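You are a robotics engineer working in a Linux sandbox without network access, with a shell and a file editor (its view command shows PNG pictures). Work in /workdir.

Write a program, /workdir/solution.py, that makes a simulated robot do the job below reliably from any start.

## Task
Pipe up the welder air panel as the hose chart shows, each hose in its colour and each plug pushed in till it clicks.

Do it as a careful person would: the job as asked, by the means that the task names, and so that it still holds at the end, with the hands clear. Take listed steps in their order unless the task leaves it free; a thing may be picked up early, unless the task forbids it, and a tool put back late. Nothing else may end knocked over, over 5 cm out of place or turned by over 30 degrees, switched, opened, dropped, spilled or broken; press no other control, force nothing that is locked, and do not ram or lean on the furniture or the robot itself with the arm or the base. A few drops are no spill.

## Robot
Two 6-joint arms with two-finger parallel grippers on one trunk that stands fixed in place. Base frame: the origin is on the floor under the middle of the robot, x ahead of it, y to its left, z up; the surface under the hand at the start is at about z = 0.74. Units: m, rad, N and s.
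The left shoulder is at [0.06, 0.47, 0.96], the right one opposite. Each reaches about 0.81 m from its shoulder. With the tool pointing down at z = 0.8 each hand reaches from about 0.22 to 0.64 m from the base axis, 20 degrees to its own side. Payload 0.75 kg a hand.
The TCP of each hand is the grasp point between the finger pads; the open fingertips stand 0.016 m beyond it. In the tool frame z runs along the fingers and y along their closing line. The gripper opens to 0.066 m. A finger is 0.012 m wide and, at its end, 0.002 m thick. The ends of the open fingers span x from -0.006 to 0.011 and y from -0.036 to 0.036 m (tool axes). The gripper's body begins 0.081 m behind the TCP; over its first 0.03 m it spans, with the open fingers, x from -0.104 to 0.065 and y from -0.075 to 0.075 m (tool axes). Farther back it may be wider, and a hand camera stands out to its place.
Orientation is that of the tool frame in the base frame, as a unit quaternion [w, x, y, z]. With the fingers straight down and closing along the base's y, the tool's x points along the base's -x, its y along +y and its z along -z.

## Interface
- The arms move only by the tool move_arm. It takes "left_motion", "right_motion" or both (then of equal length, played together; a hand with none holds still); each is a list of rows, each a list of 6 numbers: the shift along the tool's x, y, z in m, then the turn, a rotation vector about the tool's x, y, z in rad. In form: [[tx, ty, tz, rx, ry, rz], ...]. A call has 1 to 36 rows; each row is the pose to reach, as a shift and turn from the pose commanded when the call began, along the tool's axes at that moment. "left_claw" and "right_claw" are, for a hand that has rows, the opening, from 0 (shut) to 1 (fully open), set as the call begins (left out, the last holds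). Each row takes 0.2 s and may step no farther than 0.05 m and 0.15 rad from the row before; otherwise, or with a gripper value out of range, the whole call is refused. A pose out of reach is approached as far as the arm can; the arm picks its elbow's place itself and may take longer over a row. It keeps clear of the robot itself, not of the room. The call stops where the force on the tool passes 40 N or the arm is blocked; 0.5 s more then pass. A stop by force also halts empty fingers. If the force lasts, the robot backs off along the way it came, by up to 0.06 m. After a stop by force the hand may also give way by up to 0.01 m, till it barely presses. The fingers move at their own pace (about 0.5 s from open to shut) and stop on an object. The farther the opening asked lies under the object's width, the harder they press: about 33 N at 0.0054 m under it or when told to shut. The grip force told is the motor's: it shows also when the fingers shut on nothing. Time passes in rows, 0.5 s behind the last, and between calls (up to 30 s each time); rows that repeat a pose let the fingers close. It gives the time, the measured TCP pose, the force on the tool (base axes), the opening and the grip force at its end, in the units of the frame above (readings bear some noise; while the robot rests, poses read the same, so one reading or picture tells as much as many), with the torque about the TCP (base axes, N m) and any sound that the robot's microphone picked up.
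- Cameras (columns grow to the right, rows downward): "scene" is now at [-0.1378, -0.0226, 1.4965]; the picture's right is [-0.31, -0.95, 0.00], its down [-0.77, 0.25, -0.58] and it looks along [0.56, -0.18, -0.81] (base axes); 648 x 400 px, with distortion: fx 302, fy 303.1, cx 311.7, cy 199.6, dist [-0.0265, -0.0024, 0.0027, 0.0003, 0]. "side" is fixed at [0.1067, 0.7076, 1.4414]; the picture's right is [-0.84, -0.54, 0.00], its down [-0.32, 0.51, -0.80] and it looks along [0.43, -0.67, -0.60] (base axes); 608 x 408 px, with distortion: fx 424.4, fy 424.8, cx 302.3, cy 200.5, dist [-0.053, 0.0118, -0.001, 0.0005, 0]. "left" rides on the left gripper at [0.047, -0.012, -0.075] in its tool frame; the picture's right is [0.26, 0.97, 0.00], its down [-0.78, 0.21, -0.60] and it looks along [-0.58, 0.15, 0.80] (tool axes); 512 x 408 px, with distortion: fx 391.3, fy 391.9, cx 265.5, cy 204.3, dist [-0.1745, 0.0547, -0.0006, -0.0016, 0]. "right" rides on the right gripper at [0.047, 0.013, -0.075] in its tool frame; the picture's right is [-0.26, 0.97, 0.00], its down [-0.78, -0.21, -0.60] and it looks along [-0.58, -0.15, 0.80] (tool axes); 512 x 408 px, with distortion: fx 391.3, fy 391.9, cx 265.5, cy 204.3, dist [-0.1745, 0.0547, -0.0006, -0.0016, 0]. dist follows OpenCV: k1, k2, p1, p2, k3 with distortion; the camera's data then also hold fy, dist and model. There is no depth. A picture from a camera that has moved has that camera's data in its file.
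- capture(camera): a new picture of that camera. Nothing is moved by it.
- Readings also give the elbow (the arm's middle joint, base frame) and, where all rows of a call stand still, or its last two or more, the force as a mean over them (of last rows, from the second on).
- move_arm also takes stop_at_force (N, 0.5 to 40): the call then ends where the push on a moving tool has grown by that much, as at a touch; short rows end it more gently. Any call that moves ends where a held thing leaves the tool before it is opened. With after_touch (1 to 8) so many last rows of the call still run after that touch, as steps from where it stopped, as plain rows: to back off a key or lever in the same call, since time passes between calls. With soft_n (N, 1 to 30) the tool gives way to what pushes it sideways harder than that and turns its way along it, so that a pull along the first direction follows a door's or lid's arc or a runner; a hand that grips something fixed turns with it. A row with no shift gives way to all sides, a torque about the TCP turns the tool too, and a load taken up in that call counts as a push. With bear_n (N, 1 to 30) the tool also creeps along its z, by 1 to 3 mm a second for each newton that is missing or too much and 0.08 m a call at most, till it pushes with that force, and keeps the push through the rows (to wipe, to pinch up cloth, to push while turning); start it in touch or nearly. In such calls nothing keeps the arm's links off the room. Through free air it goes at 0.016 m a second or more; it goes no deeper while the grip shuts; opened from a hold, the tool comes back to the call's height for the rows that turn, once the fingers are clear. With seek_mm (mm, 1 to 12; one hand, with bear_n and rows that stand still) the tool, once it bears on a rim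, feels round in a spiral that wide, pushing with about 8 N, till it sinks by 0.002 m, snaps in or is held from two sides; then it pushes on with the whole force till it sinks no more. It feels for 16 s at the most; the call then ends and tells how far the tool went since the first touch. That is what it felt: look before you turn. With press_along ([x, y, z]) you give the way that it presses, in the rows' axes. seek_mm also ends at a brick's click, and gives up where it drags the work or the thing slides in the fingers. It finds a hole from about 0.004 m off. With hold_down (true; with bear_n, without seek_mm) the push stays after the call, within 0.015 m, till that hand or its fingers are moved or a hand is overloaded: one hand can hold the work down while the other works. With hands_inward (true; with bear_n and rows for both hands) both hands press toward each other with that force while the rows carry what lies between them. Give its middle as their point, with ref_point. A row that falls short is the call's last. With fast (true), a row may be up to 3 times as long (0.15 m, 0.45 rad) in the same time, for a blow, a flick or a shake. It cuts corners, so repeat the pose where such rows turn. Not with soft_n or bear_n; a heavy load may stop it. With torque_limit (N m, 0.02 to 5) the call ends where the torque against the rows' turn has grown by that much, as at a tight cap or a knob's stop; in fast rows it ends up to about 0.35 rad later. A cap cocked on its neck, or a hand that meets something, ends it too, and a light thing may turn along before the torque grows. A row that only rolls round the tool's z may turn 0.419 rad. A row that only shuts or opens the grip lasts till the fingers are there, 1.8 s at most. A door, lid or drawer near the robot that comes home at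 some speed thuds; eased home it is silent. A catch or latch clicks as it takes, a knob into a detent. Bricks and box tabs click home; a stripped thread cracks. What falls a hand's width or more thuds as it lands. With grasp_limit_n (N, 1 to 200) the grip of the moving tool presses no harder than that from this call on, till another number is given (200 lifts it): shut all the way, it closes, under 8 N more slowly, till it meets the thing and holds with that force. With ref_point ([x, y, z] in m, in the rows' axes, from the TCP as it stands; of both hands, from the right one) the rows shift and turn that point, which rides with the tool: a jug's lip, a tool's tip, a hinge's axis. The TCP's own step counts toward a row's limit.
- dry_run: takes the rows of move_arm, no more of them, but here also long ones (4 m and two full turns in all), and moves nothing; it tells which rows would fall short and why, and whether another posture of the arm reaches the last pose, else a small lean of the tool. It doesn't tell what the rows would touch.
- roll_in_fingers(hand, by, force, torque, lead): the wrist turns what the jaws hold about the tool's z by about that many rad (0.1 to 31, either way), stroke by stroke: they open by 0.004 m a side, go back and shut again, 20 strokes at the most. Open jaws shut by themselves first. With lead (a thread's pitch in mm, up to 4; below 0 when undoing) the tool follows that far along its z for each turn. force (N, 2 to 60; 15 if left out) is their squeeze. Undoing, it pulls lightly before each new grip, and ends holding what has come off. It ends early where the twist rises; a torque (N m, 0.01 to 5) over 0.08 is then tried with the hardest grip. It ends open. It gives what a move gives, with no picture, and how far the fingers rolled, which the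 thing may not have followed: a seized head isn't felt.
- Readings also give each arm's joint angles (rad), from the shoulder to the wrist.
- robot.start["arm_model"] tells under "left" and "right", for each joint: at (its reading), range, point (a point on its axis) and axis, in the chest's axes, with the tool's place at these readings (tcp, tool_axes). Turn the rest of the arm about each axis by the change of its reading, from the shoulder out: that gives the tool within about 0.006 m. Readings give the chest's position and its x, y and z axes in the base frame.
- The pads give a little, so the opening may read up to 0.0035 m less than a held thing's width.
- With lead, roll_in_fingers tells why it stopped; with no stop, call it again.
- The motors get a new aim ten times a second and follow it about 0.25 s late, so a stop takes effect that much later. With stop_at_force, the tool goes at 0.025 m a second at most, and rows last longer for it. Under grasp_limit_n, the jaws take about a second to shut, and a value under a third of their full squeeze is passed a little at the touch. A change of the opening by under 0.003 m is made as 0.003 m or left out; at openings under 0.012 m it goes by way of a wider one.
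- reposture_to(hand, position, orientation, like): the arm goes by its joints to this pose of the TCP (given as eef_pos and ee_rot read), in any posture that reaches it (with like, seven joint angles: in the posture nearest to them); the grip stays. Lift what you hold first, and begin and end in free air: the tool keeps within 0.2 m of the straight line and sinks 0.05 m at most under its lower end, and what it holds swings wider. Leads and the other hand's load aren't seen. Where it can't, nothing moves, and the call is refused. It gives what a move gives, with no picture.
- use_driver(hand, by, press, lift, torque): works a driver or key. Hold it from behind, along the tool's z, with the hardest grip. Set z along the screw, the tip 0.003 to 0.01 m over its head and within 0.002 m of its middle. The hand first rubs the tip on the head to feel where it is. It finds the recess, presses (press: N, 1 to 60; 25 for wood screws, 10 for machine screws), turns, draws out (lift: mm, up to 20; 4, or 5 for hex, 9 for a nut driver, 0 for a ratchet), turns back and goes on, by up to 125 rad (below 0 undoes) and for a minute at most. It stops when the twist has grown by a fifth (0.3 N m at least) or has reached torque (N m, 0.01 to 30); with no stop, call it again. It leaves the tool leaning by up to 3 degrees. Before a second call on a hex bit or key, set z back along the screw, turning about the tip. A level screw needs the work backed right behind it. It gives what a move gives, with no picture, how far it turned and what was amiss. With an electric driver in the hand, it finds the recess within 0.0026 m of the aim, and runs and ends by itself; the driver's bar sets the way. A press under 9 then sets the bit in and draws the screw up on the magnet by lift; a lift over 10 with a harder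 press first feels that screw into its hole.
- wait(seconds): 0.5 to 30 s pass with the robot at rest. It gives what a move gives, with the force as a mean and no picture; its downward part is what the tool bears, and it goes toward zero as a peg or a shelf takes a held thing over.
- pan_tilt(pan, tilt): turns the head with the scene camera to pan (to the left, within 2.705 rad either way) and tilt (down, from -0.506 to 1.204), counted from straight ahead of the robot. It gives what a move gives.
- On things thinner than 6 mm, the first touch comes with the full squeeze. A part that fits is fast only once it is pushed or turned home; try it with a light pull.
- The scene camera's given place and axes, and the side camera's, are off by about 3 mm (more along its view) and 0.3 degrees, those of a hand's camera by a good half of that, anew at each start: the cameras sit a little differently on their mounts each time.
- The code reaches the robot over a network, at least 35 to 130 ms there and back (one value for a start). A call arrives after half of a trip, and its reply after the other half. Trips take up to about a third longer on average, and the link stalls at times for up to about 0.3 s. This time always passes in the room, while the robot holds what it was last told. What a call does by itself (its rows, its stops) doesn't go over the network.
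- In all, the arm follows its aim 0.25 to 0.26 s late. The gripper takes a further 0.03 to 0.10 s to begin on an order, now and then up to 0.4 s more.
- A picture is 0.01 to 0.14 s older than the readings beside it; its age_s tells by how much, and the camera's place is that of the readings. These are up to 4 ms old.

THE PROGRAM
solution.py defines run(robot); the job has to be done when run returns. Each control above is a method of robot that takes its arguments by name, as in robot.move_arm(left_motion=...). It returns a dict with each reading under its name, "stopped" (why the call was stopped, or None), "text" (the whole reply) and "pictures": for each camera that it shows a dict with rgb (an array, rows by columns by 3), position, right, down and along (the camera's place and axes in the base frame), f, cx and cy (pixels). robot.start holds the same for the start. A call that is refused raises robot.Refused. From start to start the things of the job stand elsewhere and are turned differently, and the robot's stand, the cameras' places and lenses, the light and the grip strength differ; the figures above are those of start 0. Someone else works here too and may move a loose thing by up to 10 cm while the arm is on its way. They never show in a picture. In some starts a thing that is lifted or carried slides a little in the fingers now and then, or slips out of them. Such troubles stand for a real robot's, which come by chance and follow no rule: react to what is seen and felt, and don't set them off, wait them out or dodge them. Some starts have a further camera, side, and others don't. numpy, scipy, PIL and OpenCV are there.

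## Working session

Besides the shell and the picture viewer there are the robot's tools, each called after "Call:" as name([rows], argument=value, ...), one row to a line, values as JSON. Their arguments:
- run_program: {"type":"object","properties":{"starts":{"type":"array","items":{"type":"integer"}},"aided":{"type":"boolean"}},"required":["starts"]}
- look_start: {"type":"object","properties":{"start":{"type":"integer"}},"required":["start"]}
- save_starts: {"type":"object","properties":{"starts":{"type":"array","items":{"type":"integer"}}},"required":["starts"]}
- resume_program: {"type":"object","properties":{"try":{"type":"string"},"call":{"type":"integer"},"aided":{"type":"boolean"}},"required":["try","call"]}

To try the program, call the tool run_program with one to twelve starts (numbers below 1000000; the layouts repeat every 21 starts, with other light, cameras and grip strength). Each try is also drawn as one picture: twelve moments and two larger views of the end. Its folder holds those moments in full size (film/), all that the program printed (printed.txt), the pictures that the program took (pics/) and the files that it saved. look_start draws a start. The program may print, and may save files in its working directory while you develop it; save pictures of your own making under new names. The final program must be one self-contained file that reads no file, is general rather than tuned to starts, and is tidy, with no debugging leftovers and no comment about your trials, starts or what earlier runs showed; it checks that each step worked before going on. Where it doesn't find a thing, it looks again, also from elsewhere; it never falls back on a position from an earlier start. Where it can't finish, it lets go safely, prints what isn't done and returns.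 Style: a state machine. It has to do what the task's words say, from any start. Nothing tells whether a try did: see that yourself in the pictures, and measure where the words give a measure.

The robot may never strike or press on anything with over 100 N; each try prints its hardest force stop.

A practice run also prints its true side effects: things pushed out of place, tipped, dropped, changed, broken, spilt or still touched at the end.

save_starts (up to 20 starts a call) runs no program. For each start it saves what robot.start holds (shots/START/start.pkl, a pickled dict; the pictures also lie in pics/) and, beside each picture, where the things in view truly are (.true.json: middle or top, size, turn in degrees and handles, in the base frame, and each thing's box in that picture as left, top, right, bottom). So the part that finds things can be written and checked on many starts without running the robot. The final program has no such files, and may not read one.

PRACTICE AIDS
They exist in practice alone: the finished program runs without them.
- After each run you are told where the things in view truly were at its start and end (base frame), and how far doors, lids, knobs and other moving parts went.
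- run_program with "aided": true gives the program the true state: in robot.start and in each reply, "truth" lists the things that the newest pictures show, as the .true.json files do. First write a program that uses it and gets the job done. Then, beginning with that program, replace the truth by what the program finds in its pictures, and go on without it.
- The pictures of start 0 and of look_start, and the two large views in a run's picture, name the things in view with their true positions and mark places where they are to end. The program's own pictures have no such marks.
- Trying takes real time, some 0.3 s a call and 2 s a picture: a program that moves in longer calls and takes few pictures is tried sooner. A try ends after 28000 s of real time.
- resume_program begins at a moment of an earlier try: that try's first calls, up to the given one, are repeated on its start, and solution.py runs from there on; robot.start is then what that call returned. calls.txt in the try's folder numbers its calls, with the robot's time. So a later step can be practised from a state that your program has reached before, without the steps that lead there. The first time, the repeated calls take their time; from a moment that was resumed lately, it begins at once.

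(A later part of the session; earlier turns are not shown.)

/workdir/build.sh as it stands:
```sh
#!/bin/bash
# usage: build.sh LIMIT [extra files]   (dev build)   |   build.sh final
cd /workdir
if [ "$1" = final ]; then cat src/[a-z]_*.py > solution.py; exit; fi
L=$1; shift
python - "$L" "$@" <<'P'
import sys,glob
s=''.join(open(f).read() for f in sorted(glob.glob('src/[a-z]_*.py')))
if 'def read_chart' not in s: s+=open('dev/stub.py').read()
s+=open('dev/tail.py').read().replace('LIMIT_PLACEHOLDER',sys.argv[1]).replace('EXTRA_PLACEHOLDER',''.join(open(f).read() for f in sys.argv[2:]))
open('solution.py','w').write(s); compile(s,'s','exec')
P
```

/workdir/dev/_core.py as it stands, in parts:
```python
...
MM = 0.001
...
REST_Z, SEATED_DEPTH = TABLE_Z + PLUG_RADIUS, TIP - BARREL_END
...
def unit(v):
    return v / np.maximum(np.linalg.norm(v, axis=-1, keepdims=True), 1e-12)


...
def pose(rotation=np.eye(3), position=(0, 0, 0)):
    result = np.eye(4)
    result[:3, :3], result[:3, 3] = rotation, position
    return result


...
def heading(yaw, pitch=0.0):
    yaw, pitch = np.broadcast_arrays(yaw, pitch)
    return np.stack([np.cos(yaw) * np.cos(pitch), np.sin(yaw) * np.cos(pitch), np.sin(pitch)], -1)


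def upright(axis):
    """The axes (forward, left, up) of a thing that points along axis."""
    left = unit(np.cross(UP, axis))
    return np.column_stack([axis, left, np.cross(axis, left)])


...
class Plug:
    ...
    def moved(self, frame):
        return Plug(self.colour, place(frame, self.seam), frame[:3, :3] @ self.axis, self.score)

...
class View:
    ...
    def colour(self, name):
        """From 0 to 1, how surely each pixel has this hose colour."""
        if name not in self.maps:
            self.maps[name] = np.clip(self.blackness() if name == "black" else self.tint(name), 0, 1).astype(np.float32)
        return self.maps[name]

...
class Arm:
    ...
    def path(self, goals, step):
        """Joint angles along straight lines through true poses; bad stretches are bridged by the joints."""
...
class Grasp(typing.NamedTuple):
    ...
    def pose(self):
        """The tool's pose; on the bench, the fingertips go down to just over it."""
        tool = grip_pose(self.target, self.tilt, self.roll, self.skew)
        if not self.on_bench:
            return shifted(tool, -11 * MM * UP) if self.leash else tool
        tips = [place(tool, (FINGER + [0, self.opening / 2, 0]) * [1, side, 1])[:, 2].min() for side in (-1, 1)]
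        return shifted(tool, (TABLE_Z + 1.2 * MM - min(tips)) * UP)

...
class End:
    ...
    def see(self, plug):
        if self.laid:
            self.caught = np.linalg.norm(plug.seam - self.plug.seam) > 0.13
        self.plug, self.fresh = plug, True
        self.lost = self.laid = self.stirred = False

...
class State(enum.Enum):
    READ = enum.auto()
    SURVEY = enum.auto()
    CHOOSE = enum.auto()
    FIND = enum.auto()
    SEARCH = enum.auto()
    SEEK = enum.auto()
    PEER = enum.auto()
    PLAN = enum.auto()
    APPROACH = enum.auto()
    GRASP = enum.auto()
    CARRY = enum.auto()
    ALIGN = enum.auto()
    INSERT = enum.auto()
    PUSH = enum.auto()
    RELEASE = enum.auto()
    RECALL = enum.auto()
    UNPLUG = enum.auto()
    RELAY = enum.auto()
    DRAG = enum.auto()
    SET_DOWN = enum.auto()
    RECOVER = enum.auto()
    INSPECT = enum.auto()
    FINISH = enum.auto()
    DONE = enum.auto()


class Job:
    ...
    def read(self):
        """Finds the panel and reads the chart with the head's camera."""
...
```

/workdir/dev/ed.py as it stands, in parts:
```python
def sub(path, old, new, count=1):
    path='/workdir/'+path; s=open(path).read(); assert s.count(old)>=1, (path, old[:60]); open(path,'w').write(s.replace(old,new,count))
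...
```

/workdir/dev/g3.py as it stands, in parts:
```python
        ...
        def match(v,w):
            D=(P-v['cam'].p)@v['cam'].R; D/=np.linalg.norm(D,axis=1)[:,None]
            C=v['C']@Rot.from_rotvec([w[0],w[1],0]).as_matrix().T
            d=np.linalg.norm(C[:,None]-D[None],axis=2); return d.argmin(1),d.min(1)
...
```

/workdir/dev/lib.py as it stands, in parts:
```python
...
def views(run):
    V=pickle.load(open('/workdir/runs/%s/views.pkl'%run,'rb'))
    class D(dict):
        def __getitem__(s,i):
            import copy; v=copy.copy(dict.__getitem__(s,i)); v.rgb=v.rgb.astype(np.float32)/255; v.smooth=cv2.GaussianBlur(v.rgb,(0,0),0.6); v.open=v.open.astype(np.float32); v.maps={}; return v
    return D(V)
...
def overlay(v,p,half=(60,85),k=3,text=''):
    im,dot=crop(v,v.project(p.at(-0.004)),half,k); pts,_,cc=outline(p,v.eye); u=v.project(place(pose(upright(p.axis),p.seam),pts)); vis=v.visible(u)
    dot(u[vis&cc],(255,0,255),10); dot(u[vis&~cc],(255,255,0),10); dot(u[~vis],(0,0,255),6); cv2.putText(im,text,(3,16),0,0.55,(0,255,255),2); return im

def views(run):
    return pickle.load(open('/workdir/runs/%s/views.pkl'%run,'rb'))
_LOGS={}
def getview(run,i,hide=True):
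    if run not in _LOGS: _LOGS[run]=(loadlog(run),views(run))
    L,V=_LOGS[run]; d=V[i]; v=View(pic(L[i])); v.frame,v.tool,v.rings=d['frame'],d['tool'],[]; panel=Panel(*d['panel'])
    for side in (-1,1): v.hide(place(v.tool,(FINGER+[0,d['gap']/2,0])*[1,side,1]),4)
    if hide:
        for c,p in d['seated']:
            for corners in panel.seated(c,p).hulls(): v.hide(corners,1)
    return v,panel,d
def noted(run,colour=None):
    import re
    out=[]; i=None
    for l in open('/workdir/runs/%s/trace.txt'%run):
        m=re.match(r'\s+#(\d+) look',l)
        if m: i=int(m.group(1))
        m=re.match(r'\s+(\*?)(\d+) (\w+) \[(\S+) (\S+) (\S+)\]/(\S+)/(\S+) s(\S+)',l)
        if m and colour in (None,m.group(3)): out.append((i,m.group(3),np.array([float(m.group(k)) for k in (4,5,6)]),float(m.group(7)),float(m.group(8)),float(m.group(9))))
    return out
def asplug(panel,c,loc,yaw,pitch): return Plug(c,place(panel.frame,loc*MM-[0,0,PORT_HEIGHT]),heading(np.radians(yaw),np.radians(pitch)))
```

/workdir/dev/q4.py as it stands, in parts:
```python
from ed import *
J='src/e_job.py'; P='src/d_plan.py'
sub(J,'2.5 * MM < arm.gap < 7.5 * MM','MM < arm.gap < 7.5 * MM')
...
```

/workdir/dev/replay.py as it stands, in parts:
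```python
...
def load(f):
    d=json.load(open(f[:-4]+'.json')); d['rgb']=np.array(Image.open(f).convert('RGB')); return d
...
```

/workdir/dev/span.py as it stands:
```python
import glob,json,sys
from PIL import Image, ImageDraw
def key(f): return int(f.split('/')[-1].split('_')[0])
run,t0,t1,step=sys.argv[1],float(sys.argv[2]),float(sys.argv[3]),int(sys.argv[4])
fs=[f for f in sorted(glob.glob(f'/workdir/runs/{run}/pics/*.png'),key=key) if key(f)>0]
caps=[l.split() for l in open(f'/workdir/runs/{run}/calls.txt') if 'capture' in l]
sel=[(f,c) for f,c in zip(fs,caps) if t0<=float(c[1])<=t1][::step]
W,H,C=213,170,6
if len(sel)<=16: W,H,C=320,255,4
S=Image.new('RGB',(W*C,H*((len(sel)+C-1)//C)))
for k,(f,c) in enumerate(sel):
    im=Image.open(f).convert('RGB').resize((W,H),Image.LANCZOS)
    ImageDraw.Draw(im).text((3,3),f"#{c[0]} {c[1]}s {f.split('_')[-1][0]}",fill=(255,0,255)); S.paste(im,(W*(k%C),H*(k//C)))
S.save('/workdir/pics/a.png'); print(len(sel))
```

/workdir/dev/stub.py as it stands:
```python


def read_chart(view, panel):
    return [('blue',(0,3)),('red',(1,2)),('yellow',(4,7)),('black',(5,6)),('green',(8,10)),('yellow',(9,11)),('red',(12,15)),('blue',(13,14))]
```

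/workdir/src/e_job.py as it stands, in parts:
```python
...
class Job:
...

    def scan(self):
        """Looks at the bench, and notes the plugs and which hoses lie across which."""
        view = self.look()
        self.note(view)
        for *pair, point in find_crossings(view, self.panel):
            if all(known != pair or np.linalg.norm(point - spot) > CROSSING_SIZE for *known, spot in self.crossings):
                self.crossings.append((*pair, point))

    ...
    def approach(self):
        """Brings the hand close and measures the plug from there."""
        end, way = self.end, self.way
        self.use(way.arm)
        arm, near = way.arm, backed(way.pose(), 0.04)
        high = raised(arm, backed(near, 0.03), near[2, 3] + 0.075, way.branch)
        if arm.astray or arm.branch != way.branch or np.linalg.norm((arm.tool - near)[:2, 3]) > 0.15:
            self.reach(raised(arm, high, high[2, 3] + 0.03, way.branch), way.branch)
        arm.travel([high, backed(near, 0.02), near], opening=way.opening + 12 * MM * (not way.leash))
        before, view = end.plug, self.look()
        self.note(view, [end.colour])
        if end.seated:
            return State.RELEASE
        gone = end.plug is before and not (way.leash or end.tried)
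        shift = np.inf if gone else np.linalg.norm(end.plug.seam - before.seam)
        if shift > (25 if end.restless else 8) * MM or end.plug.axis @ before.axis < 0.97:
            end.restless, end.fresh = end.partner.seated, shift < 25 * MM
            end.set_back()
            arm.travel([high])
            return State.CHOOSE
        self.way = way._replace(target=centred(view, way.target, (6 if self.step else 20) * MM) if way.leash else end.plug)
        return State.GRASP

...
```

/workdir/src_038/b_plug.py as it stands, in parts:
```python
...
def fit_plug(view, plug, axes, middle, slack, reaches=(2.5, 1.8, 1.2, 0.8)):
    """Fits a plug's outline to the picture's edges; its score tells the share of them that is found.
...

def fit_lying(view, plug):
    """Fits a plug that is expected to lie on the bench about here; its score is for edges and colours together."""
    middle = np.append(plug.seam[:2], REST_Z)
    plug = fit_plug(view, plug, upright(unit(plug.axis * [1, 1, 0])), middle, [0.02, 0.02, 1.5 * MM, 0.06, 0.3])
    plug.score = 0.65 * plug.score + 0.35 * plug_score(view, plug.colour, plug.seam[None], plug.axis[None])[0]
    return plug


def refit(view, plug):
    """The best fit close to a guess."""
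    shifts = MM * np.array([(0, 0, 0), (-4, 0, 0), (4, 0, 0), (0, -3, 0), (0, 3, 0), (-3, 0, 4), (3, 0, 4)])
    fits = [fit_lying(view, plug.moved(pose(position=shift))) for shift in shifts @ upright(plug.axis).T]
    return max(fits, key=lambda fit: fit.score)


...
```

```bash
cd /workdir/dev && python - <<'P'
from ed import *
sub('src/b_plug.py','''def fit_lying(view, plug):
    """Fits a plug that is expected to lie on the bench about here; its score is for edges and colours together."""
    middle = np.append(plug.seam[:2], REST_Z)
    plug = fit_plug(view, plug, upright(unit(plug.axis * [1, 1, 0])), middle, [0.02, 0.02, 1.5 * MM, 0.06, 0.3])
''','''def fit_edges(view, plug):
    """Fits a plug that is expected to lie on the bench about here."""
    middle = np.append(plug.seam[:2], REST_Z)
    return fit_plug(view, plug, upright(unit(plug.axis * [1, 1, 0])), middle, [0.02, 0.02, 1.5 * MM, 0.06, 0.3])


def fit_lying(view, plug):
    """The same, with a score for edges and colours together."""
    plug = fit_edges(view, plug)
''')
sub('src/b_plug.py','''def refit(view, plug):''','''def refit(view, plug, fitter=fit_lying):''')
sub('src/b_plug.py','''    fits = [fit_lying(view, plug.moved(pose(position=shift))) for''','''    fits = [fitter(view, plug.moved(pose(position=shift))) for''')
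P
cat > gone.py <<'P'
from lib import *
import lib,re,os
rng=np.random.default_rng(0)
pat=re.compile(r'\s+(\*?)(\d+) (\w+) \[(\S+) (\S+) (\S+)\]/(\S+)/(\S+) s(\S+)')
runs=[os.path.basename(r) for r in sorted(glob.glob('/workdir/runs/0[23]*_start*')) if os.path.exists(r+'/views.pkl') and os.path.basename(r)[:3] in ('026','028','031','037')]
total=0; ims=[]; null=[]; good=[]
for run in runs:
    last={}; state=None; cases=[]
    lines=open(f'/workdir/runs/{run}/trace.txt').read().split('\n')
    for n,l in enumerate(lines):
        m=re.match(r'([A-Z_]+) (\S*) t=',l)
        if m:
            if state=='APPROACH' and look: cases.append((m.group(1),who,look,before,seen,'leash' in l))
            state,who,look,seen=m.group(1),m.group(2),None,False
            if state=='APPROACH': before=last.get(re.sub(r'\d','',who)+'*')
        m=re.match(r'\s+#(\d+) look',l)
        if m: look=int(m.group(1))
        for m in pat.finditer(l):
            if m.group(1):
                last[m.group(3)+'*']=(m.group(3),np.array([float(m.group(k)) for k in (4,5,6)]),float(m.group(7)),float(m.group(8))); seen=True
    total+=len(cases)
    gone=[c for c in cases if c[0]=='CHOOSE' and not c[4] and c[3]]
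    ok=[c for c in cases if c[0]=='GRASP' and c[4] and c[3] and not c[5] and c[3][1][2]<14]
    for c in gone:
        v,panel,d=getview(run,c[2]); h=asplug(panel,*c[3]); p=refit(v,h,fit_edges)
        txt='%s #%d %s e%.2f d%.0f a%.2f'%(run[-3:],c[2],c[1],p.score,np.linalg.norm(p.seam-h.seam)/MM,p.axis@h.axis); print(txt)
        ims.append(overlay(v,p,(60,80),2,txt))
    for k in rng.permutation(len(ok))[:3]:
        c=ok[k]; v,panel,d=getview(run,c[2]); h=asplug(panel,*c[3]); good.append(refit(v,h,fit_edges).score)
        for _ in range(2):
            a=rng.uniform(0,6.28); g=h.moved(pose(position=heading(a)*rng.uniform(0.014,0.03)))
            p=refit(v,g,fit_edges); null.append(p.score*(np.linalg.norm(p.seam-g.seam)<8*MM and p.axis@g.axis>0.97))
    lib._LOGS.clear()
print(len(runs),'runs',total,'approaches',len(ims),'gone')
print('good',np.percentile(good,[0,2,10,50]).round(2),'null',np.percentile(null,[50,90,98,100]).round(2))
pickle.dump(ims,open('/tmp/gone.pkl','wb'))
P
time python gone.py
```

```text
115 #284 black6 e0.22 d1 a1.00
117 #663 blue14 e0.30 d4 a1.00
117 #666 blue13 e0.18 d5 a1.00
117 #921 blue14 e0.00 d1 a1.00
117 #963 blue13 e0.20 d3 a1.00
117 #966 blue14 e0.00 d0 a1.00
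122 #576 blue3 e0.25 d2 a1.00
126 #411 yellow11 e0.88 d2 a1.00
126 #536 yellow11 e0.88 d1 a1.00
126 #948 green8 e0.30 d3 a1.00
128 #452 black5 e0.80 d1 a1.00
128 #457 black5 e0.81 d1 a1.00
128 #462 black5 e0.78 d1 a1.00
129 #195 green10 e0.26 d1 a1.00
134 #266 black6 e0.76 d2 a1.00
134 #954 yellow9 e0.36 d11 a1.00
134 #969 yellow9 e0.40 d4 a1.00
134 #1011 yellow11 e0.33 d6 a1.00
138 #566 blue14 e0.00 d0 a1.00
138 #600 blue13 e0.17 d3 a1.00
141 #371 black6 e0.75 d1 a1.00
141 #376 black6 e0.74 d1 a1.00
141 #381 black6 e0.75 d1 a1.00
141 #406 black6 e0.76 d1 a1.00
141 #411 black6 e0.76 d1 a1.00
149 #118 black5 e0.81 d1 a1.00
152 #151 black5 e0.73 d2 a1.00
155 #806 red15 e0.28 d4 a1.00
48 runs 1450 approaches 28 gone
good [0.   0.76 0.81 0.86] null [0.3  0.4  0.49 0.8 ]
real	0m38.396s
user	0m36.975s
sys	0m1.342s
```

```bash
cd /workdir/dev && python - <<'P'
import pickle,cv2,numpy as np
ims=[cv2.resize(i,(256,192)) for i in pickle.load(open('/tmp/gone.pkl','rb'))]
ims+=[ims[0]*0]*(-len(ims)%5)
cv2.imwrite('../pics/a.png',np.vstack([np.hstack(ims[k:k+5]) for k in range(0,len(ims),5)]))
P
```

```text
(no output)
```

View /workdir/pics/a.png

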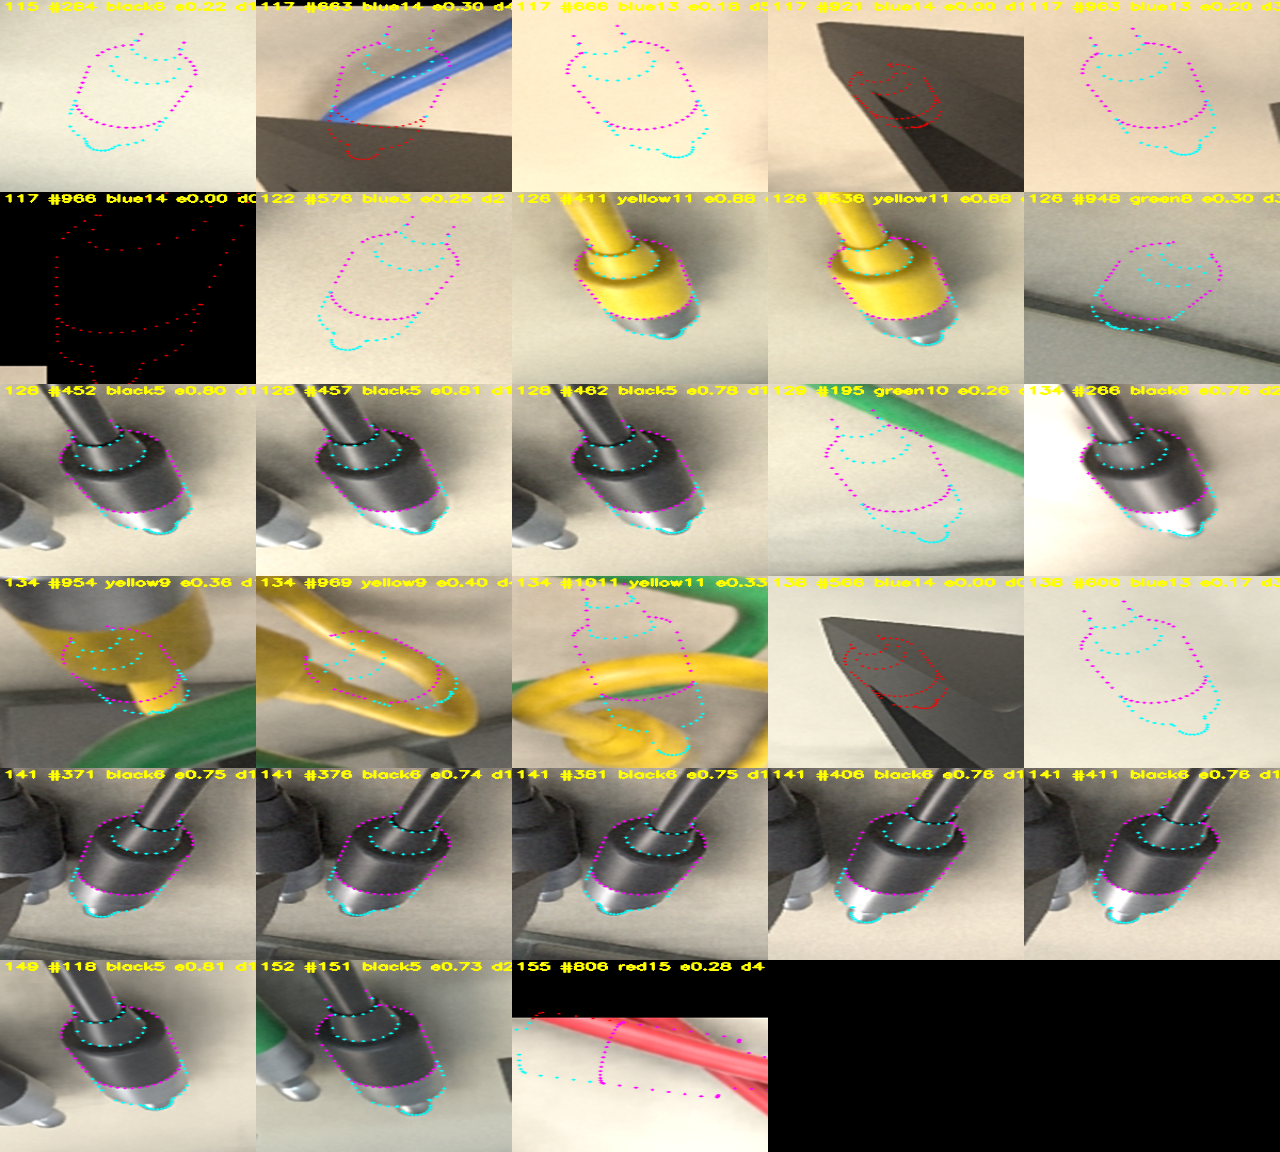

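```bash
cd /workdir/dev && python - <<'P'
from ed import *
sub('src/e_job.py','''    def scan(self):''','''    def confirm(self, view):
        """Whether a picture shows the present plug's outline where it was; a deep shadow can hide its colour."""
        plug = refit(view, self.end.plug, fit_edges)
        if plug.score > 0.55:
            self.end.see(plug)
        return self.end.plug is plug

    def scan(self):''')
sub('src/e_job.py','''not (way.leash or end.tried)
''','''not (way.leash or end.tried or self.confirm(view))
''')
P
cd .. && python dev/span.py 038_start161 1640 1950 1
```

```text
36
```

View /workdir/pics/a.png

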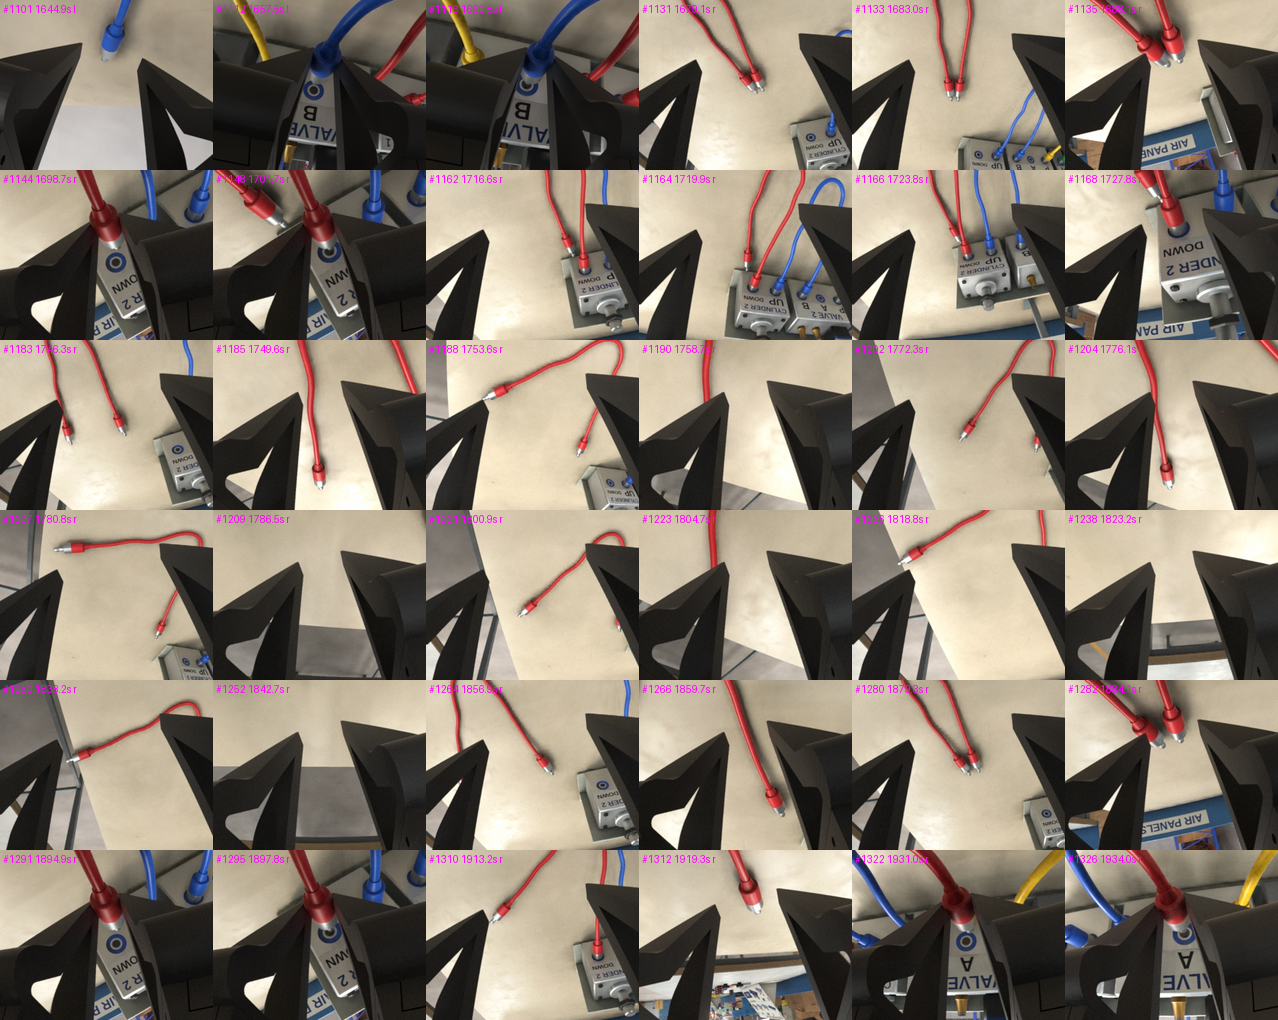

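```bash
cd /workdir && ./build.sh 32 && cp -r src src_039
```

```text
(no output)
```

Call:
run_program(starts=[170,171,172,173,174,175,176,177,178,179,182,189])

```text
start 170: the program ran to its end; ended at 1260 s after 941 calls; force stops 7, the hardest at 40 N; side effects: none; picture: runs/040_start170/film.png
truly, at the start (base frame, m): blue air hose middle [0.383, 0.117, 0.744]; blue hose plug middle [0.49, 0.154, 0.748], turned -81.0 degrees; blue hose plug middle [0.497, 0.106, 0.748], turned -81.0 degrees; red air hose middle [0.369, 0.217, 0.744]; red hose plug middle [0.473, 0.261, 0.748], turned -79.0 degrees; red hose plug middle [0.482, 0.214, 0.748], turned -79.0 degrees; yellow air hose middle [0.317, 0.027, 0.744]; yellow hose plug middle [0.415, 0.084, 0.748], turned -72.0 degrees; yellow hose plug middle [0.429, 0.038, 0.748], turned -72.0 degrees; black air hose middle [0.292, -0.138, 0.746]; black hose plug middle [0.405, -0.128, 0.748], turned -95.0 degrees; black hose plug middle [0.401, -0.17, 0.748], turned -95.0 degrees; green air hose middle [0.401, -0.112, 0.744]; green hose plug middle [0.512, -0.089, 0.748], turned -90.0 degrees; green hose plug middle [0.511, -0.137, 0.748], turned -90.0 degrees; yellow air hose middle [0.316, -0.346, 0.744]
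truly, at the end (base frame, m): blue air hose middle [0.443, 0.181, 0.781]; blue hose plug middle [0.539, 0.113, 0.79], turned -90.0 degrees; blue hose plug middle [0.539, 0.251, 0.79], turned -89.0 degrees; red air hose middle [0.43, 0.18, 0.77]; red hose plug middle [0.538, 0.209, 0.79], turned -90.0 degrees; red hose plug middle [0.539, 0.155, 0.79], turned -90.0 degrees; yellow air hose middle [0.435, -0.004, 0.774]; yellow hose plug middle [0.539, 0.071, 0.79], turned -89.0 degrees; yellow hose plug middle [0.539, -0.079, 0.79], turned -91.0 degrees; black air hose middle [0.433, -0.008, 0.777]; black hose plug middle [0.539, -0.037, 0.79], turned -90.0 degrees; black hose plug middle [0.538, 0.017, 0.79], turned -90.0 degrees; green air hose middle [0.43, -0.168, 0.776]; green hose plug middle [0.538, -0.217, 0.79], turned 90.0 degrees; green hose plug middle [0.538, -0.121, 0.79], turned 90.0 degrees; yellow air hose middle [0.44, -0.215, 0.783]
ALL seated 16 setbacks 11 clock 1260 real 1869

start 171: the program ran to its end; ended at 1172 s after 830 calls; force stops 1, the hardest at 40 N; side effects: none; picture: runs/040_start171/film.png
truly, at the start (base frame, m): blue air hose middle [0.35, 0.272, 0.744]; blue hose plug middle [0.462, 0.258, 0.748], turned -109.0 degrees; blue hose plug middle [0.447, 0.213, 0.748], turned -109.0 degrees; red air hose middle [0.386, 0.437, 0.744]; red hose plug middle [0.496, 0.411, 0.748], turned -116.0 degrees; red hose plug middle [0.476, 0.368, 0.748], turned -116.0 degrees; yellow air hose middle [0.304, 0.116, 0.744]; yellow hose plug middle [0.41, 0.156, 0.748], turned -82.0 degrees; yellow hose plug middle [0.416, 0.109, 0.748], turned -82.0 degrees; black air hose middle [0.361, -0.022, 0.747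]; black hose plug middle [0.473, -0.021, 0.748], turned -104.0 degrees; black hose plug middle [0.461, -0.068, 0.748], turned -104.0 degrees; green air hose middle [0.38, 0.101, 0.747]; green hose plug middle [0.49, 0.11, 0.748], turned -95.0 degrees; green hose plug middle [0.486, 0.062, 0.748], turned -95.0 degrees; yellow air hose middle [0.3, -0.203, 0.744]
truly, at the end (base frame, m): blue air hose middle [0.441, 0.284, 0.777]; blue hose plug middle [0.538, 0.213, 0.79], turned -91.0 degrees; blue hose plug middle [0.538, 0.351, 0.79], turned -89.0 degrees; red air hose middle [0.429, 0.273, 0.777]; red hose plug middle [0.538, 0.309, 0.79], turned -90.0 degrees; red hose plug middle [0.539, 0.255, 0.79], turned -90.0 degrees; yellow air hose middle [0.435, 0.095, 0.773]; yellow hose plug middle [0.539, 0.171, 0.79], turned -89.0 degrees; yellow hose plug middle [0.539, 0.021, 0.79], turned -91.0 degrees; black air hose middle [0.436, 0.085, 0.78]; black hose plug middle [0.538, 0.063, 0.79], turned -91.0 degrees; black hose plug middle [0.538, 0.117, 0.79], turned -89.0 degrees; green air hose middle [0.441, -0.075, 0.784]; green hose plug middle [0.539, -0.022, 0.79], turned 91.0 degrees; green hose plug middle [0.539, -0.117, 0.79], turned 90.0 degrees; yellow air hose middle [0.432, -0.117, 0.771]
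ALL seated 16 setbacks 5 clock 1172 real 1844

start 172: the program ran to its end; ended at 1462 s after 1061 calls; force stops 6, the hardest at 40 N; side effects: none; picture: runs/040_start172/film.png
truly, at the start (base frame, m): blue air hose middle [0.329, 0.33, 0.744]; blue hose plug middle [0.436, 0.371, 0.748], turned -81.0 degrees; blue hose plug middle [0.443, 0.323, 0.748], turned -81.0 degrees; red air hose middle [0.343, 0.455, 0.744]; red hose plug middle [0.453, 0.482, 0.748], turned -88.0 degrees; red hose plug middle [0.455, 0.434, 0.748], turned -88.0 degrees; yellow air hose middle [0.289, 0.261, 0.744]; yellow hose plug middle [0.402, 0.264, 0.748], turned -101.0 degrees; yellow hose plug middle [0.392, 0.218, 0.748], turned -100.0 degrees; black air hose middle [0.309, 0.066, 0.744]; black hose plug middle [0.419, 0.092, 0.748], turned -89.0 degrees; black hose plug middle [0.42, 0.044, 0.748], turned -89.0 degrees; green air hose middle [0.394, 0.183, 0.745]; green hose plug middle [0.473, 0.263, 0.748], turned -91.0 degrees; green hose plug middle [0.47, 0.214, 0.748], turned -93.0 degrees; yellow air hose middle [0.305, -0.153, 0.744]
truly, at the end (base frame, m): blue air hose middle [0.431, 0.382, 0.784]; blue hose plug middle [0.538, 0.313, 0.79], turned 91.0 degrees; blue hose plug middle [0.538, 0.451, 0.79], turned 90.0 degrees; red air hose middle [0.429, 0.383, 0.773]; red hose plug middle [0.539, 0.409, 0.79], turned -90.0 degrees; red hose plug middle [0.538, 0.355, 0.79], turned -90.0 degrees; yellow air hose middle [0.447, 0.195, 0.782]; yellow hose plug middle [0.539, 0.121, 0.79], turned -90.0 degrees; yellow hose plug middle [0.538, 0.27, 0.79], turned -89.0 degrees; black air hose middle [0.43, 0.188, 0.769]; black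 hose plug middle [0.538, 0.217, 0.79], turned -89.0 degrees; black hose plug middle [0.539, 0.163, 0.79], turned -90.0 degrees; green air hose middle [0.45, -0.008, 0.769]; green hose plug middle [0.539, 0.079, 0.79], turned -90.0 degrees; green hose plug middle [0.538, -0.017, 0.79], turned -91.0 degrees; yellow air hose middle [0.439, -0.015, 0.779]
ALL seated 16 setbacks 16 clock 1462 real 2199

start 173: the program ran to its end; ended at 1097 s after 853 calls; force stops 10, the hardest at 40 N; side effects: none; picture: runs/040_start173/film.png
truly, at the start (base frame, m): blue air hose middle [0.304, 0.158, 0.744]; blue hose plug middle [0.415, 0.183, 0.748], turned -90.0 degrees; blue hose plug middle [0.415, 0.135, 0.748], turned -90.0 degrees; red air hose middle [0.314, 0.238, 0.744]; red hose plug middle [0.422, 0.275, 0.748], turned -84.0 degrees; red hose plug middle [0.427, 0.227, 0.748], turned -84.0 degrees; yellow air hose middle [0.287, 0.011, 0.744]; yellow hose plug middle [0.388, 0.061, 0.748], turned -76.0 degrees; yellow hose plug middle [0.399, 0.014, 0.748], turned -76.0 degrees; black air hose middle [0.318, -0.149, 0.744]; black hose plug middle [0.43, -0.134, 0.748], turned -95.0 degrees; black hose plug middle [0.426, -0.181, 0.748], turned -95.0 degrees; green air hose middle [0.398, -0.092, 0.744]; green hose plug middle [0.509, -0.067, 0.748], turned -89.0 degrees; green hose plug middle [0.509, -0.115, 0.748], turned -89.0 degrees; yellow air hose middle [0.381, -0.385, 0.748]
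truly, at the end (base frame, m): blue air hose middle [0.443, 0.181, 0.784]; blue hose plug middle [0.538, 0.25, 0.79], turned 91.0 degrees; blue hose plug middle [0.539, 0.113, 0.79], turned 89.0 degrees; red air hose middle [0.429, 0.181, 0.775]; red hose plug middle [0.539, 0.209, 0.79], turned -90.0 degrees; red hose plug middle [0.539, 0.155, 0.79], turned -90.0 degrees; yellow air hose middle [0.446, -0.004, 0.784]; yellow hose plug middle [0.538, -0.078, 0.79], turned -92.0 degrees; yellow hose plug middle [0.539, 0.07, 0.79], turned -89.0 degrees; black air hose middle [0.43, -0.008, 0.768]; black hose plug middle [0.539, 0.017, 0.79], turned -90.0 degrees; black hose plug middle [0.537, -0.037, 0.789], turned -90.0 degrees; green air hose middle [0.432, -0.165, 0.768]; green hose plug middle [0.539, -0.121, 0.79], turned -90.0 degrees; green hose plug middle [0.539, -0.217, 0.79], turned -90.0 degrees; yellow air hose middle [0.445, -0.201, 0.779]
ALL seated 16 setbacks 6 clock 1097 real 1706

start 174: the program ran to its end; ended at 966 s after 747 calls; force stops 3, the hardest at 40 N; side effects: none; picture: runs/040_start174/film.png
truly, at the start (base frame, m): blue air hose middle [0.324, 0.179, 0.744]; blue hose plug middle [0.436, 0.201, 0.748], turned -91.0 degrees; blue hose plug middle [0.435, 0.153, 0.748], turned -91.0 degrees; red air hose middle [0.284, 0.332, 0.744]; red hose plug middle [0.396, 0.32, 0.748], turned -108.0 degrees; red hose plug middle [0.381, 0.275, 0.748], turned -108.0 degrees; yellow air hose middle [0.397, 0.081, 0.744]; yellow hose plug middle [0.508, 0.104, 0.748], turned -91.0 degrees; yellow hose plug middle [0.507, 0.056, 0.748], turned -91.0 degrees; black air hose middle [0.388, -0.097, 0.744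]; black hose plug middle [0.501, -0.082, 0.748], turned -95.0 degrees; black hose plug middle [0.497, -0.13, 0.748], turned -95.0 degrees; green air hose middle [0.302, 0.002, 0.744]; green hose plug middle [0.415, 0.002, 0.748], turned -102.0 degrees; green hose plug middle [0.405, -0.045, 0.748], turned -102.0 degrees; yellow air hose middle [0.307, -0.292, 0.747]
truly, at the end (base frame, m): blue air hose middle [0.442, 0.231, 0.783]; blue hose plug middle [0.539, 0.163, 0.79], turned -90.0 degrees; blue hose plug middle [0.539, 0.301, 0.79], turned -89.0 degrees; red air hose middle [0.43, 0.23, 0.771]; red hose plug middle [0.538, 0.259, 0.79], turned -90.0 degrees; red hose plug middle [0.539, 0.205, 0.79], turned -90.0 degrees; yellow air hose middle [0.446, 0.045, 0.783]; yellow hose plug middle [0.539, -0.029, 0.79], turned -91.0 degrees; yellow hose plug middle [0.538, 0.12, 0.79], turned -89.0 degrees; black air hose middle [0.434, 0.04, 0.771]; black hose plug middle [0.538, 0.013, 0.79], turned -90.0 degrees; black hose plug middle [0.538, 0.067, 0.79], turned -90.0 degrees; green air hose middle [0.431, -0.119, 0.774]; green hose plug middle [0.539, -0.167, 0.79], turned 90.0 degrees; green hose plug middle [0.539, -0.071, 0.79], turned 90.0 degrees; yellow air hose middle [0.44, -0.165, 0.781]
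ALL seated 16 setbacks 5 clock 966 real 1425

start 175: the program ran to its end; ended at 990 s after 754 calls; force stops 2, the hardest at 40 N; side effects: none; picture: runs/040_start175/film.png
truly, at the start (base frame, m): blue air hose middle [0.273, 0.274, 0.744]; blue hose plug middle [0.373, 0.327, 0.748], turned -74.0 degrees; blue hose plug middle [0.386, 0.281, 0.748], turned -74.0 degrees; red air hose middle [0.383, 0.425, 0.744]; red hose plug middle [0.493, 0.401, 0.748], turned -114.0 degrees; red hose plug middle [0.474, 0.357, 0.748], turned -114.0 degrees; yellow air hose middle [0.401, 0.172, 0.744]; yellow hose plug middle [0.512, 0.197, 0.748], turned -90.0 degrees; yellow hose plug middle [0.512, 0.149, 0.748], turned -90.0 degrees; black air hose middle [0.363, -0.006, 0.744]; black hose plug middle [0.474, 0.016, 0.748], turned -91.0 degrees; black hose plug middle [0.473, -0.032, 0.748], turned -91.0 degrees; green air hose middle [0.315, 0.095, 0.744]; green hose plug middle [0.423, 0.128, 0.748], turned -85.0 degrees; green hose plug middle [0.427, 0.08, 0.748], turned -85.0 degrees; yellow air hose middle [0.333, -0.206, 0.744]
truly, at the end (base frame, m): blue air hose middle [0.442, 0.332, 0.782]; blue hose plug middle [0.538, 0.263, 0.79], turned -90.0 degrees; blue hose plug middle [0.539, 0.401, 0.79], turned -89.0 degrees; red air hose middle [0.43, 0.331, 0.769]; red hose plug middle [0.538, 0.359, 0.79], turned -90.0 degrees; red hose plug middle [0.538, 0.305, 0.79], turned -90.0 degrees; yellow air hose middle [0.435, 0.146, 0.773]; yellow hose plug middle [0.538, 0.221, 0.79], turned -89.0 degrees; yellow hose plug middle [0.539, 0.071, 0.79], turned -91.0 degrees; black air hose middle [0.433, 0.139, 0.775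]; black hose plug middle [0.538, 0.113, 0.79], turned -91.0 degrees; black hose plug middle [0.539, 0.166, 0.79], turned -89.0 degrees; green air hose middle [0.431, -0.02, 0.77]; green hose plug middle [0.539, 0.029, 0.79], turned -90.0 degrees; green hose plug middle [0.539, -0.067, 0.79], turned -90.0 degrees; yellow air hose middle [0.44, -0.065, 0.779]
ALL seated 16 setbacks 5 clock 990 real 1528

start 176: the program ran to its end; ended at 1221 s after 908 calls; force stops 9, the hardest at 40 N; side effects: none; picture: runs/040_start176/film.png
truly, at the start (base frame, m): blue air hose middle [0.382, 0.161, 0.744]; blue hose plug middle [0.496, 0.162, 0.748], turned -102.0 degrees; blue hose plug middle [0.486, 0.115, 0.748], turned -102.0 degrees; red air hose middle [0.363, 0.281, 0.744]; red hose plug middle [0.467, 0.327, 0.748], turned -78.0 degrees; red hose plug middle [0.477, 0.28, 0.748], turned -78.0 degrees; yellow air hose middle [0.278, 0.004, 0.747]; yellow hose plug middle [0.382, 0.051, 0.749], turned -77.0 degrees; yellow hose plug middle [0.39, 0.004, 0.748], turned -79.0 degrees; black air hose middle [0.383, -0.116, 0.744]; black hose plug middle [0.496, -0.127, 0.748], turned -108.0 degrees; black hose plug middle [0.481, -0.172, 0.748], turned -108.0 degrees; green air hose middle [0.383, 0.006, 0.744]; green hose plug middle [0.497, 0.007, 0.748], turned -103.0 degrees; green hose plug middle [0.487, -0.04, 0.748], turned -102.0 degrees; yellow air hose middle [0.272, -0.395, 0.744]
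truly, at the end (base frame, m): blue air hose middle [0.443, 0.18, 0.78]; blue hose plug middle [0.539, 0.113, 0.79], turned -91.0 degrees; blue hose plug middle [0.538, 0.25, 0.79], turned -89.0 degrees; red air hose middle [0.43, 0.18, 0.77]; red hose plug middle [0.538, 0.209, 0.79], turned -91.0 degrees; red hose plug middle [0.539, 0.155, 0.79], turned -90.0 degrees; yellow air hose middle [0.447, -0.005, 0.782]; yellow hose plug middle [0.538, -0.079, 0.79], turned -92.0 degrees; yellow hose plug middle [0.539, 0.07, 0.79], turned -89.0 degrees; black air hose middle [0.43, -0.009, 0.767]; black hose plug middle [0.538, 0.017, 0.79], turned -90.0 degrees; black hose plug middle [0.538, -0.037, 0.789], turned -90.0 degrees; green air hose middle [0.431, -0.169, 0.776]; green hose plug middle [0.539, -0.217, 0.79], turned 90.0 degrees; green hose plug middle [0.539, -0.121, 0.79], turned 90.0 degrees; yellow air hose middle [0.44, -0.216, 0.783]
ALL seated 16 setbacks 10 clock 1221 real 1726

start 177: the program ran to its end; ended at 1069 s after 779 calls; force stops 1, the hardest at 40 N; side effects: none; picture: runs/040_start177/film.png
truly, at the start (base frame, m): blue air hose middle [0.311, 0.125, 0.744]; blue hose plug middle [0.422, 0.153, 0.748], turned -88.0 degrees; blue hose plug middle [0.423, 0.105, 0.748], turned -88.0 degrees; red air hose middle [0.274, 0.29, 0.744]; red hose plug middle [0.387, 0.278, 0.748], turned -108.0 degrees; red hose plug middle [0.372, 0.233, 0.748], turned -108.0 degrees; yellow air hose middle [0.365, 0.009, 0.748]; yellow hose plug middle [0.461, 0.061, 0.748], turned -71.0 degrees; yellow hose plug middle [0.471, 0.043, 0.748], turned -66.0 degrees; black air hose middle [0.329, -0.082, 0.744]; black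 hose plug middle [0.436, -0.128, 0.748], turned -125.0 degrees; black hose plug middle [0.398, -0.169, 0.748], turned -127.0 degrees; green air hose middle [0.338, 0.021, 0.753]; green hose plug middle [0.437, -0.02, 0.75], turned 77.0 degrees; green hose plug middle [0.426, -0.043, 0.749], turned 46.0 degrees; yellow air hose middle [0.38, -0.383, 0.744]
truly, at the end (base frame, m): blue air hose middle [0.443, 0.182, 0.781]; blue hose plug middle [0.539, 0.113, 0.79], turned -91.0 degrees; blue hose plug middle [0.539, 0.251, 0.79], turned -89.0 degrees; red air hose middle [0.43, 0.181, 0.77]; red hose plug middle [0.538, 0.209, 0.79], turned -91.0 degrees; red hose plug middle [0.539, 0.155, 0.79], turned -90.0 degrees; yellow air hose middle [0.446, -0.004, 0.784]; yellow hose plug middle [0.537, -0.078, 0.79], turned -92.0 degrees; yellow hose plug middle [0.539, 0.07, 0.79], turned -89.0 degrees; black air hose middle [0.43, -0.009, 0.768]; black hose plug middle [0.538, 0.017, 0.79], turned -90.0 degrees; black hose plug middle [0.538, -0.037, 0.789], turned -90.0 degrees; green air hose middle [0.43, -0.168, 0.775]; green hose plug middle [0.539, -0.217, 0.79], turned 89.0 degrees; green hose plug middle [0.538, -0.121, 0.79], turned 90.0 degrees; yellow air hose middle [0.44, -0.214, 0.782]
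ALL seated 16 setbacks 4 clock 1069 real 1595

start 178: the program ran to its end; ended at 1170 s after 841 calls; force stops 2, the hardest at 41 N; side effects: none; picture: runs/040_start178/film.png
truly, at the start (base frame, m): blue air hose middle [0.312, 0.276, 0.749]; blue hose plug middle [0.419, 0.293, 0.749], turned 106.0 degrees; blue hose plug middle [0.414, 0.238, 0.748], turned 64.0 degrees; red air hose middle [0.268, 0.319, 0.744]; red hose plug middle [0.369, 0.367, 0.748], turned -77.0 degrees; red hose plug middle [0.382, 0.321, 0.748], turned -77.0 degrees; yellow air hose middle [0.34, 0.202, 0.744]; yellow hose plug middle [0.448, 0.169, 0.748], turned -120.0 degrees; yellow hose plug middle [0.424, 0.127, 0.748], turned -118.0 degrees; black air hose middle [0.392, -0.045, 0.744]; black hose plug middle [0.503, -0.025, 0.748], turned -92.0 degrees; black hose plug middle [0.501, -0.073, 0.748], turned -92.0 degrees; green air hose middle [0.349, 0.031, 0.744]; green hose plug middle [0.453, 0.077, 0.748], turned -78.0 degrees; green hose plug middle [0.463, 0.03, 0.748], turned -78.0 degrees; yellow air hose middle [0.319, -0.185, 0.752]
truly, at the end (base frame, m): blue air hose middle [0.431, 0.283, 0.783]; blue hose plug middle [0.538, 0.213, 0.79], turned 89.0 degrees; blue hose plug middle [0.539, 0.351, 0.79], turned 90.0 degrees; red air hose middle [0.429, 0.282, 0.773]; red hose plug middle [0.539, 0.309, 0.79], turned -90.0 degrees; red hose plug middle [0.538, 0.255, 0.79], turned -90.0 degrees; yellow air hose middle [0.446, 0.095, 0.782]; yellow hose plug middle [0.538, 0.021, 0.789], turned -91.0 degrees; yellow hose plug middle [0.539, 0.171, 0.79], turned -89.0 degrees; black air hose middle [0.458, 0.134, 0.771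]; black hose plug middle [0.538, 0.064, 0.79], turned 89.0 degrees; black hose plug middle [0.539, 0.117, 0.79], turned 90.0 degrees; green air hose middle [0.437, -0.07, 0.782]; green hose plug middle [0.539, -0.117, 0.79], turned -91.0 degrees; green hose plug middle [0.538, -0.022, 0.79], turned -88.0 degrees; yellow air hose middle [0.431, -0.117, 0.776]
ALL seated 16 setbacks 11 clock 1170 real 1886

start 179: the program ran to its end; ended at 1258 s after 934 calls; force stops 10, the hardest at 40 N; side effects: none; picture: runs/040_start179/film.png
truly, at the start (base frame, m): blue air hose middle [0.286, 0.197, 0.744]; blue hose plug middle [0.378, 0.264, 0.748], turned -66.0 degrees; blue hose plug middle [0.397, 0.22, 0.748], turned -66.0 degrees; red air hose middle [0.299, 0.345, 0.744]; red hose plug middle [0.41, 0.367, 0.748], turned -91.0 degrees; red hose plug middle [0.409, 0.319, 0.748], turned -91.0 degrees; yellow air hose middle [0.398, 0.202, 0.752]; yellow hose plug middle [0.503, 0.162, 0.748], turned -123.0 degrees; yellow hose plug middle [0.476, 0.122, 0.748], turned -123.0 degrees; black air hose middle [0.316, -0.028, 0.744]; black hose plug middle [0.431, -0.021, 0.748], turned -98.0 degrees; black hose plug middle [0.421, -0.068, 0.748], turned -98.0 degrees; green air hose middle [0.285, 0.049, 0.744]; green hose plug middle [0.394, 0.078, 0.748], turned -87.0 degrees; green hose plug middle [0.398, 0.03, 0.748], turned -89.0 degrees; yellow air hose middle [0.359, -0.28, 0.744]
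truly, at the end (base frame, m): blue air hose middle [0.443, 0.281, 0.776]; blue hose plug middle [0.539, 0.213, 0.79], turned -90.0 degrees; blue hose plug middle [0.538, 0.351, 0.79], turned -89.0 degrees; red air hose middle [0.429, 0.282, 0.773]; red hose plug middle [0.538, 0.309, 0.79], turned -90.0 degrees; red hose plug middle [0.538, 0.255, 0.79], turned -90.0 degrees; yellow air hose middle [0.433, 0.097, 0.786]; yellow hose plug middle [0.539, 0.171, 0.79], turned -90.0 degrees; yellow hose plug middle [0.538, 0.022, 0.79], turned -91.0 degrees; black air hose middle [0.43, 0.09, 0.773]; black hose plug middle [0.539, 0.117, 0.79], turned -90.0 degrees; black hose plug middle [0.539, 0.063, 0.79], turned -90.0 degrees; green air hose middle [0.431, -0.068, 0.773]; green hose plug middle [0.539, -0.021, 0.79], turned -89.0 degrees; green hose plug middle [0.538, -0.117, 0.79], turned -90.0 degrees; yellow air hose middle [0.44, -0.114, 0.779]
ALL seated 16 setbacks 10 clock 1258 real 1987

start 182: the program ran to its end; ended at 972 s after 734 calls; force stops 6, the hardest at 40 N; side effects: none; picture: runs/040_start182/film.png
truly, at the start (base frame, m): blue air hose middle [0.335, 0.166, 0.744]; blue hose plug middle [0.449, 0.18, 0.748], turned -94.0 degrees; blue hose plug middle [0.443, 0.133, 0.748], turned -95.0 degrees; red air hose middle [0.365, 0.256, 0.744]; red hose plug middle [0.456, 0.322, 0.748], turned -67.0 degrees; red hose plug middle [0.477, 0.278, 0.748], turned -66.0 degrees; yellow air hose middle [0.3, 0.079, 0.747]; yellow hose plug middle [0.415, 0.061, 0.748], turned -110.0 degrees; yellow hose plug middle [0.389, 0.012, 0.748], turned -114.0 degrees; black air hose middle [0.288, -0.146, 0.747]; black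 hose plug middle [0.399, -0.126, 0.748], turned -92.0 degrees; black hose plug middle [0.398, -0.175, 0.748], turned -94.0 degrees; green air hose middle [0.382, 0.024, 0.744]; green hose plug middle [0.494, 0.041, 0.748], turned -94.0 degrees; green hose plug middle [0.492, -0.007, 0.748], turned -93.0 degrees; yellow air hose middle [0.386, -0.382, 0.744]
truly, at the end (base frame, m): blue air hose middle [0.443, 0.18, 0.781]; blue hose plug middle [0.539, 0.113, 0.79], turned -90.0 degrees; blue hose plug middle [0.538, 0.251, 0.79], turned -89.0 degrees; red air hose middle [0.43, 0.18, 0.77]; red hose plug middle [0.538, 0.209, 0.79], turned -90.0 degrees; red hose plug middle [0.539, 0.155, 0.79], turned -90.0 degrees; yellow air hose middle [0.447, -0.005, 0.784]; yellow hose plug middle [0.539, -0.078, 0.79], turned -92.0 degrees; yellow hose plug middle [0.539, 0.07, 0.79], turned -89.0 degrees; black air hose middle [0.43, -0.009, 0.768]; black hose plug middle [0.538, 0.017, 0.79], turned -89.0 degrees; black hose plug middle [0.538, -0.037, 0.79], turned -90.0 degrees; green air hose middle [0.431, -0.17, 0.772]; green hose plug middle [0.539, -0.121, 0.79], turned -89.0 degrees; green hose plug middle [0.539, -0.217, 0.79], turned -90.0 degrees; yellow air hose middle [0.44, -0.216, 0.781]
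ALL seated 16 setbacks 3 clock 972 real 1515

start 189: the program ran to its end; ended at 855 s after 648 calls; force stops 3, the hardest at 40 N; side effects: none; picture: runs/040_start189/film.png
truly, at the start (base frame, m): blue air hose middle [0.273, 0.181, 0.744]; blue hose plug middle [0.351, 0.263, 0.748], turned -56.0 degrees; blue hose plug middle [0.378, 0.223, 0.748], turned -56.0 degrees; red air hose middle [0.315, 0.291, 0.744]; red hose plug middle [0.413, 0.341, 0.748], turned -70.0 degrees; red hose plug middle [0.43, 0.296, 0.748], turned -70.0 degrees; yellow air hose middle [0.285, 0.08, 0.744]; yellow hose plug middle [0.363, 0.162, 0.748], turned -56.0 degrees; yellow hose plug middle [0.39, 0.123, 0.748], turned -56.0 degrees; black air hose middle [0.383, -0.053, 0.744]; black hose plug middle [0.493, -0.024, 0.748], turned -87.0 degrees; black hose plug middle [0.495, -0.072, 0.748], turned -87.0 degrees; green air hose middle [0.356, 0.123, 0.753]; green hose plug middle [0.462, 0.094, 0.748], turned -113.0 degrees; green hose plug middle [0.443, 0.051, 0.748], turned -113.0 degrees; yellow air hose middle [0.395, -0.258, 0.744]
truly, at the end (base frame, m): blue air hose middle [0.443, 0.28, 0.777]; blue hose plug middle [0.539, 0.213, 0.79], turned -91.0 degrees; blue hose plug middle [0.538, 0.35, 0.79], turned -88.0 degrees; red air hose middle [0.433, 0.289, 0.778]; red hose plug middle [0.539, 0.255, 0.79], turned -90.0 degrees; red hose plug middle [0.539, 0.309, 0.79], turned -89.0 degrees; yellow air hose middle [0.435, 0.095, 0.772]; yellow hose plug middle [0.538, 0.171, 0.79], turned -89.0 degrees; yellow hose plug middle [0.539, 0.021, 0.79], turned -91.0 degrees; black air hose middle [0.434, 0.088, 0.776];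 black hose plug middle [0.539, 0.063, 0.79], turned -91.0 degrees; black hose plug middle [0.539, 0.117, 0.79], turned -89.0 degrees; green air hose middle [0.44, -0.072, 0.789]; green hose plug middle [0.538, -0.117, 0.79], turned -89.0 degrees; green hose plug middle [0.539, -0.021, 0.79], turned -90.0 degrees; yellow air hose middle [0.431, -0.118, 0.779]
ALL seated 16 setbacks 3 clock 855 real 1298
```

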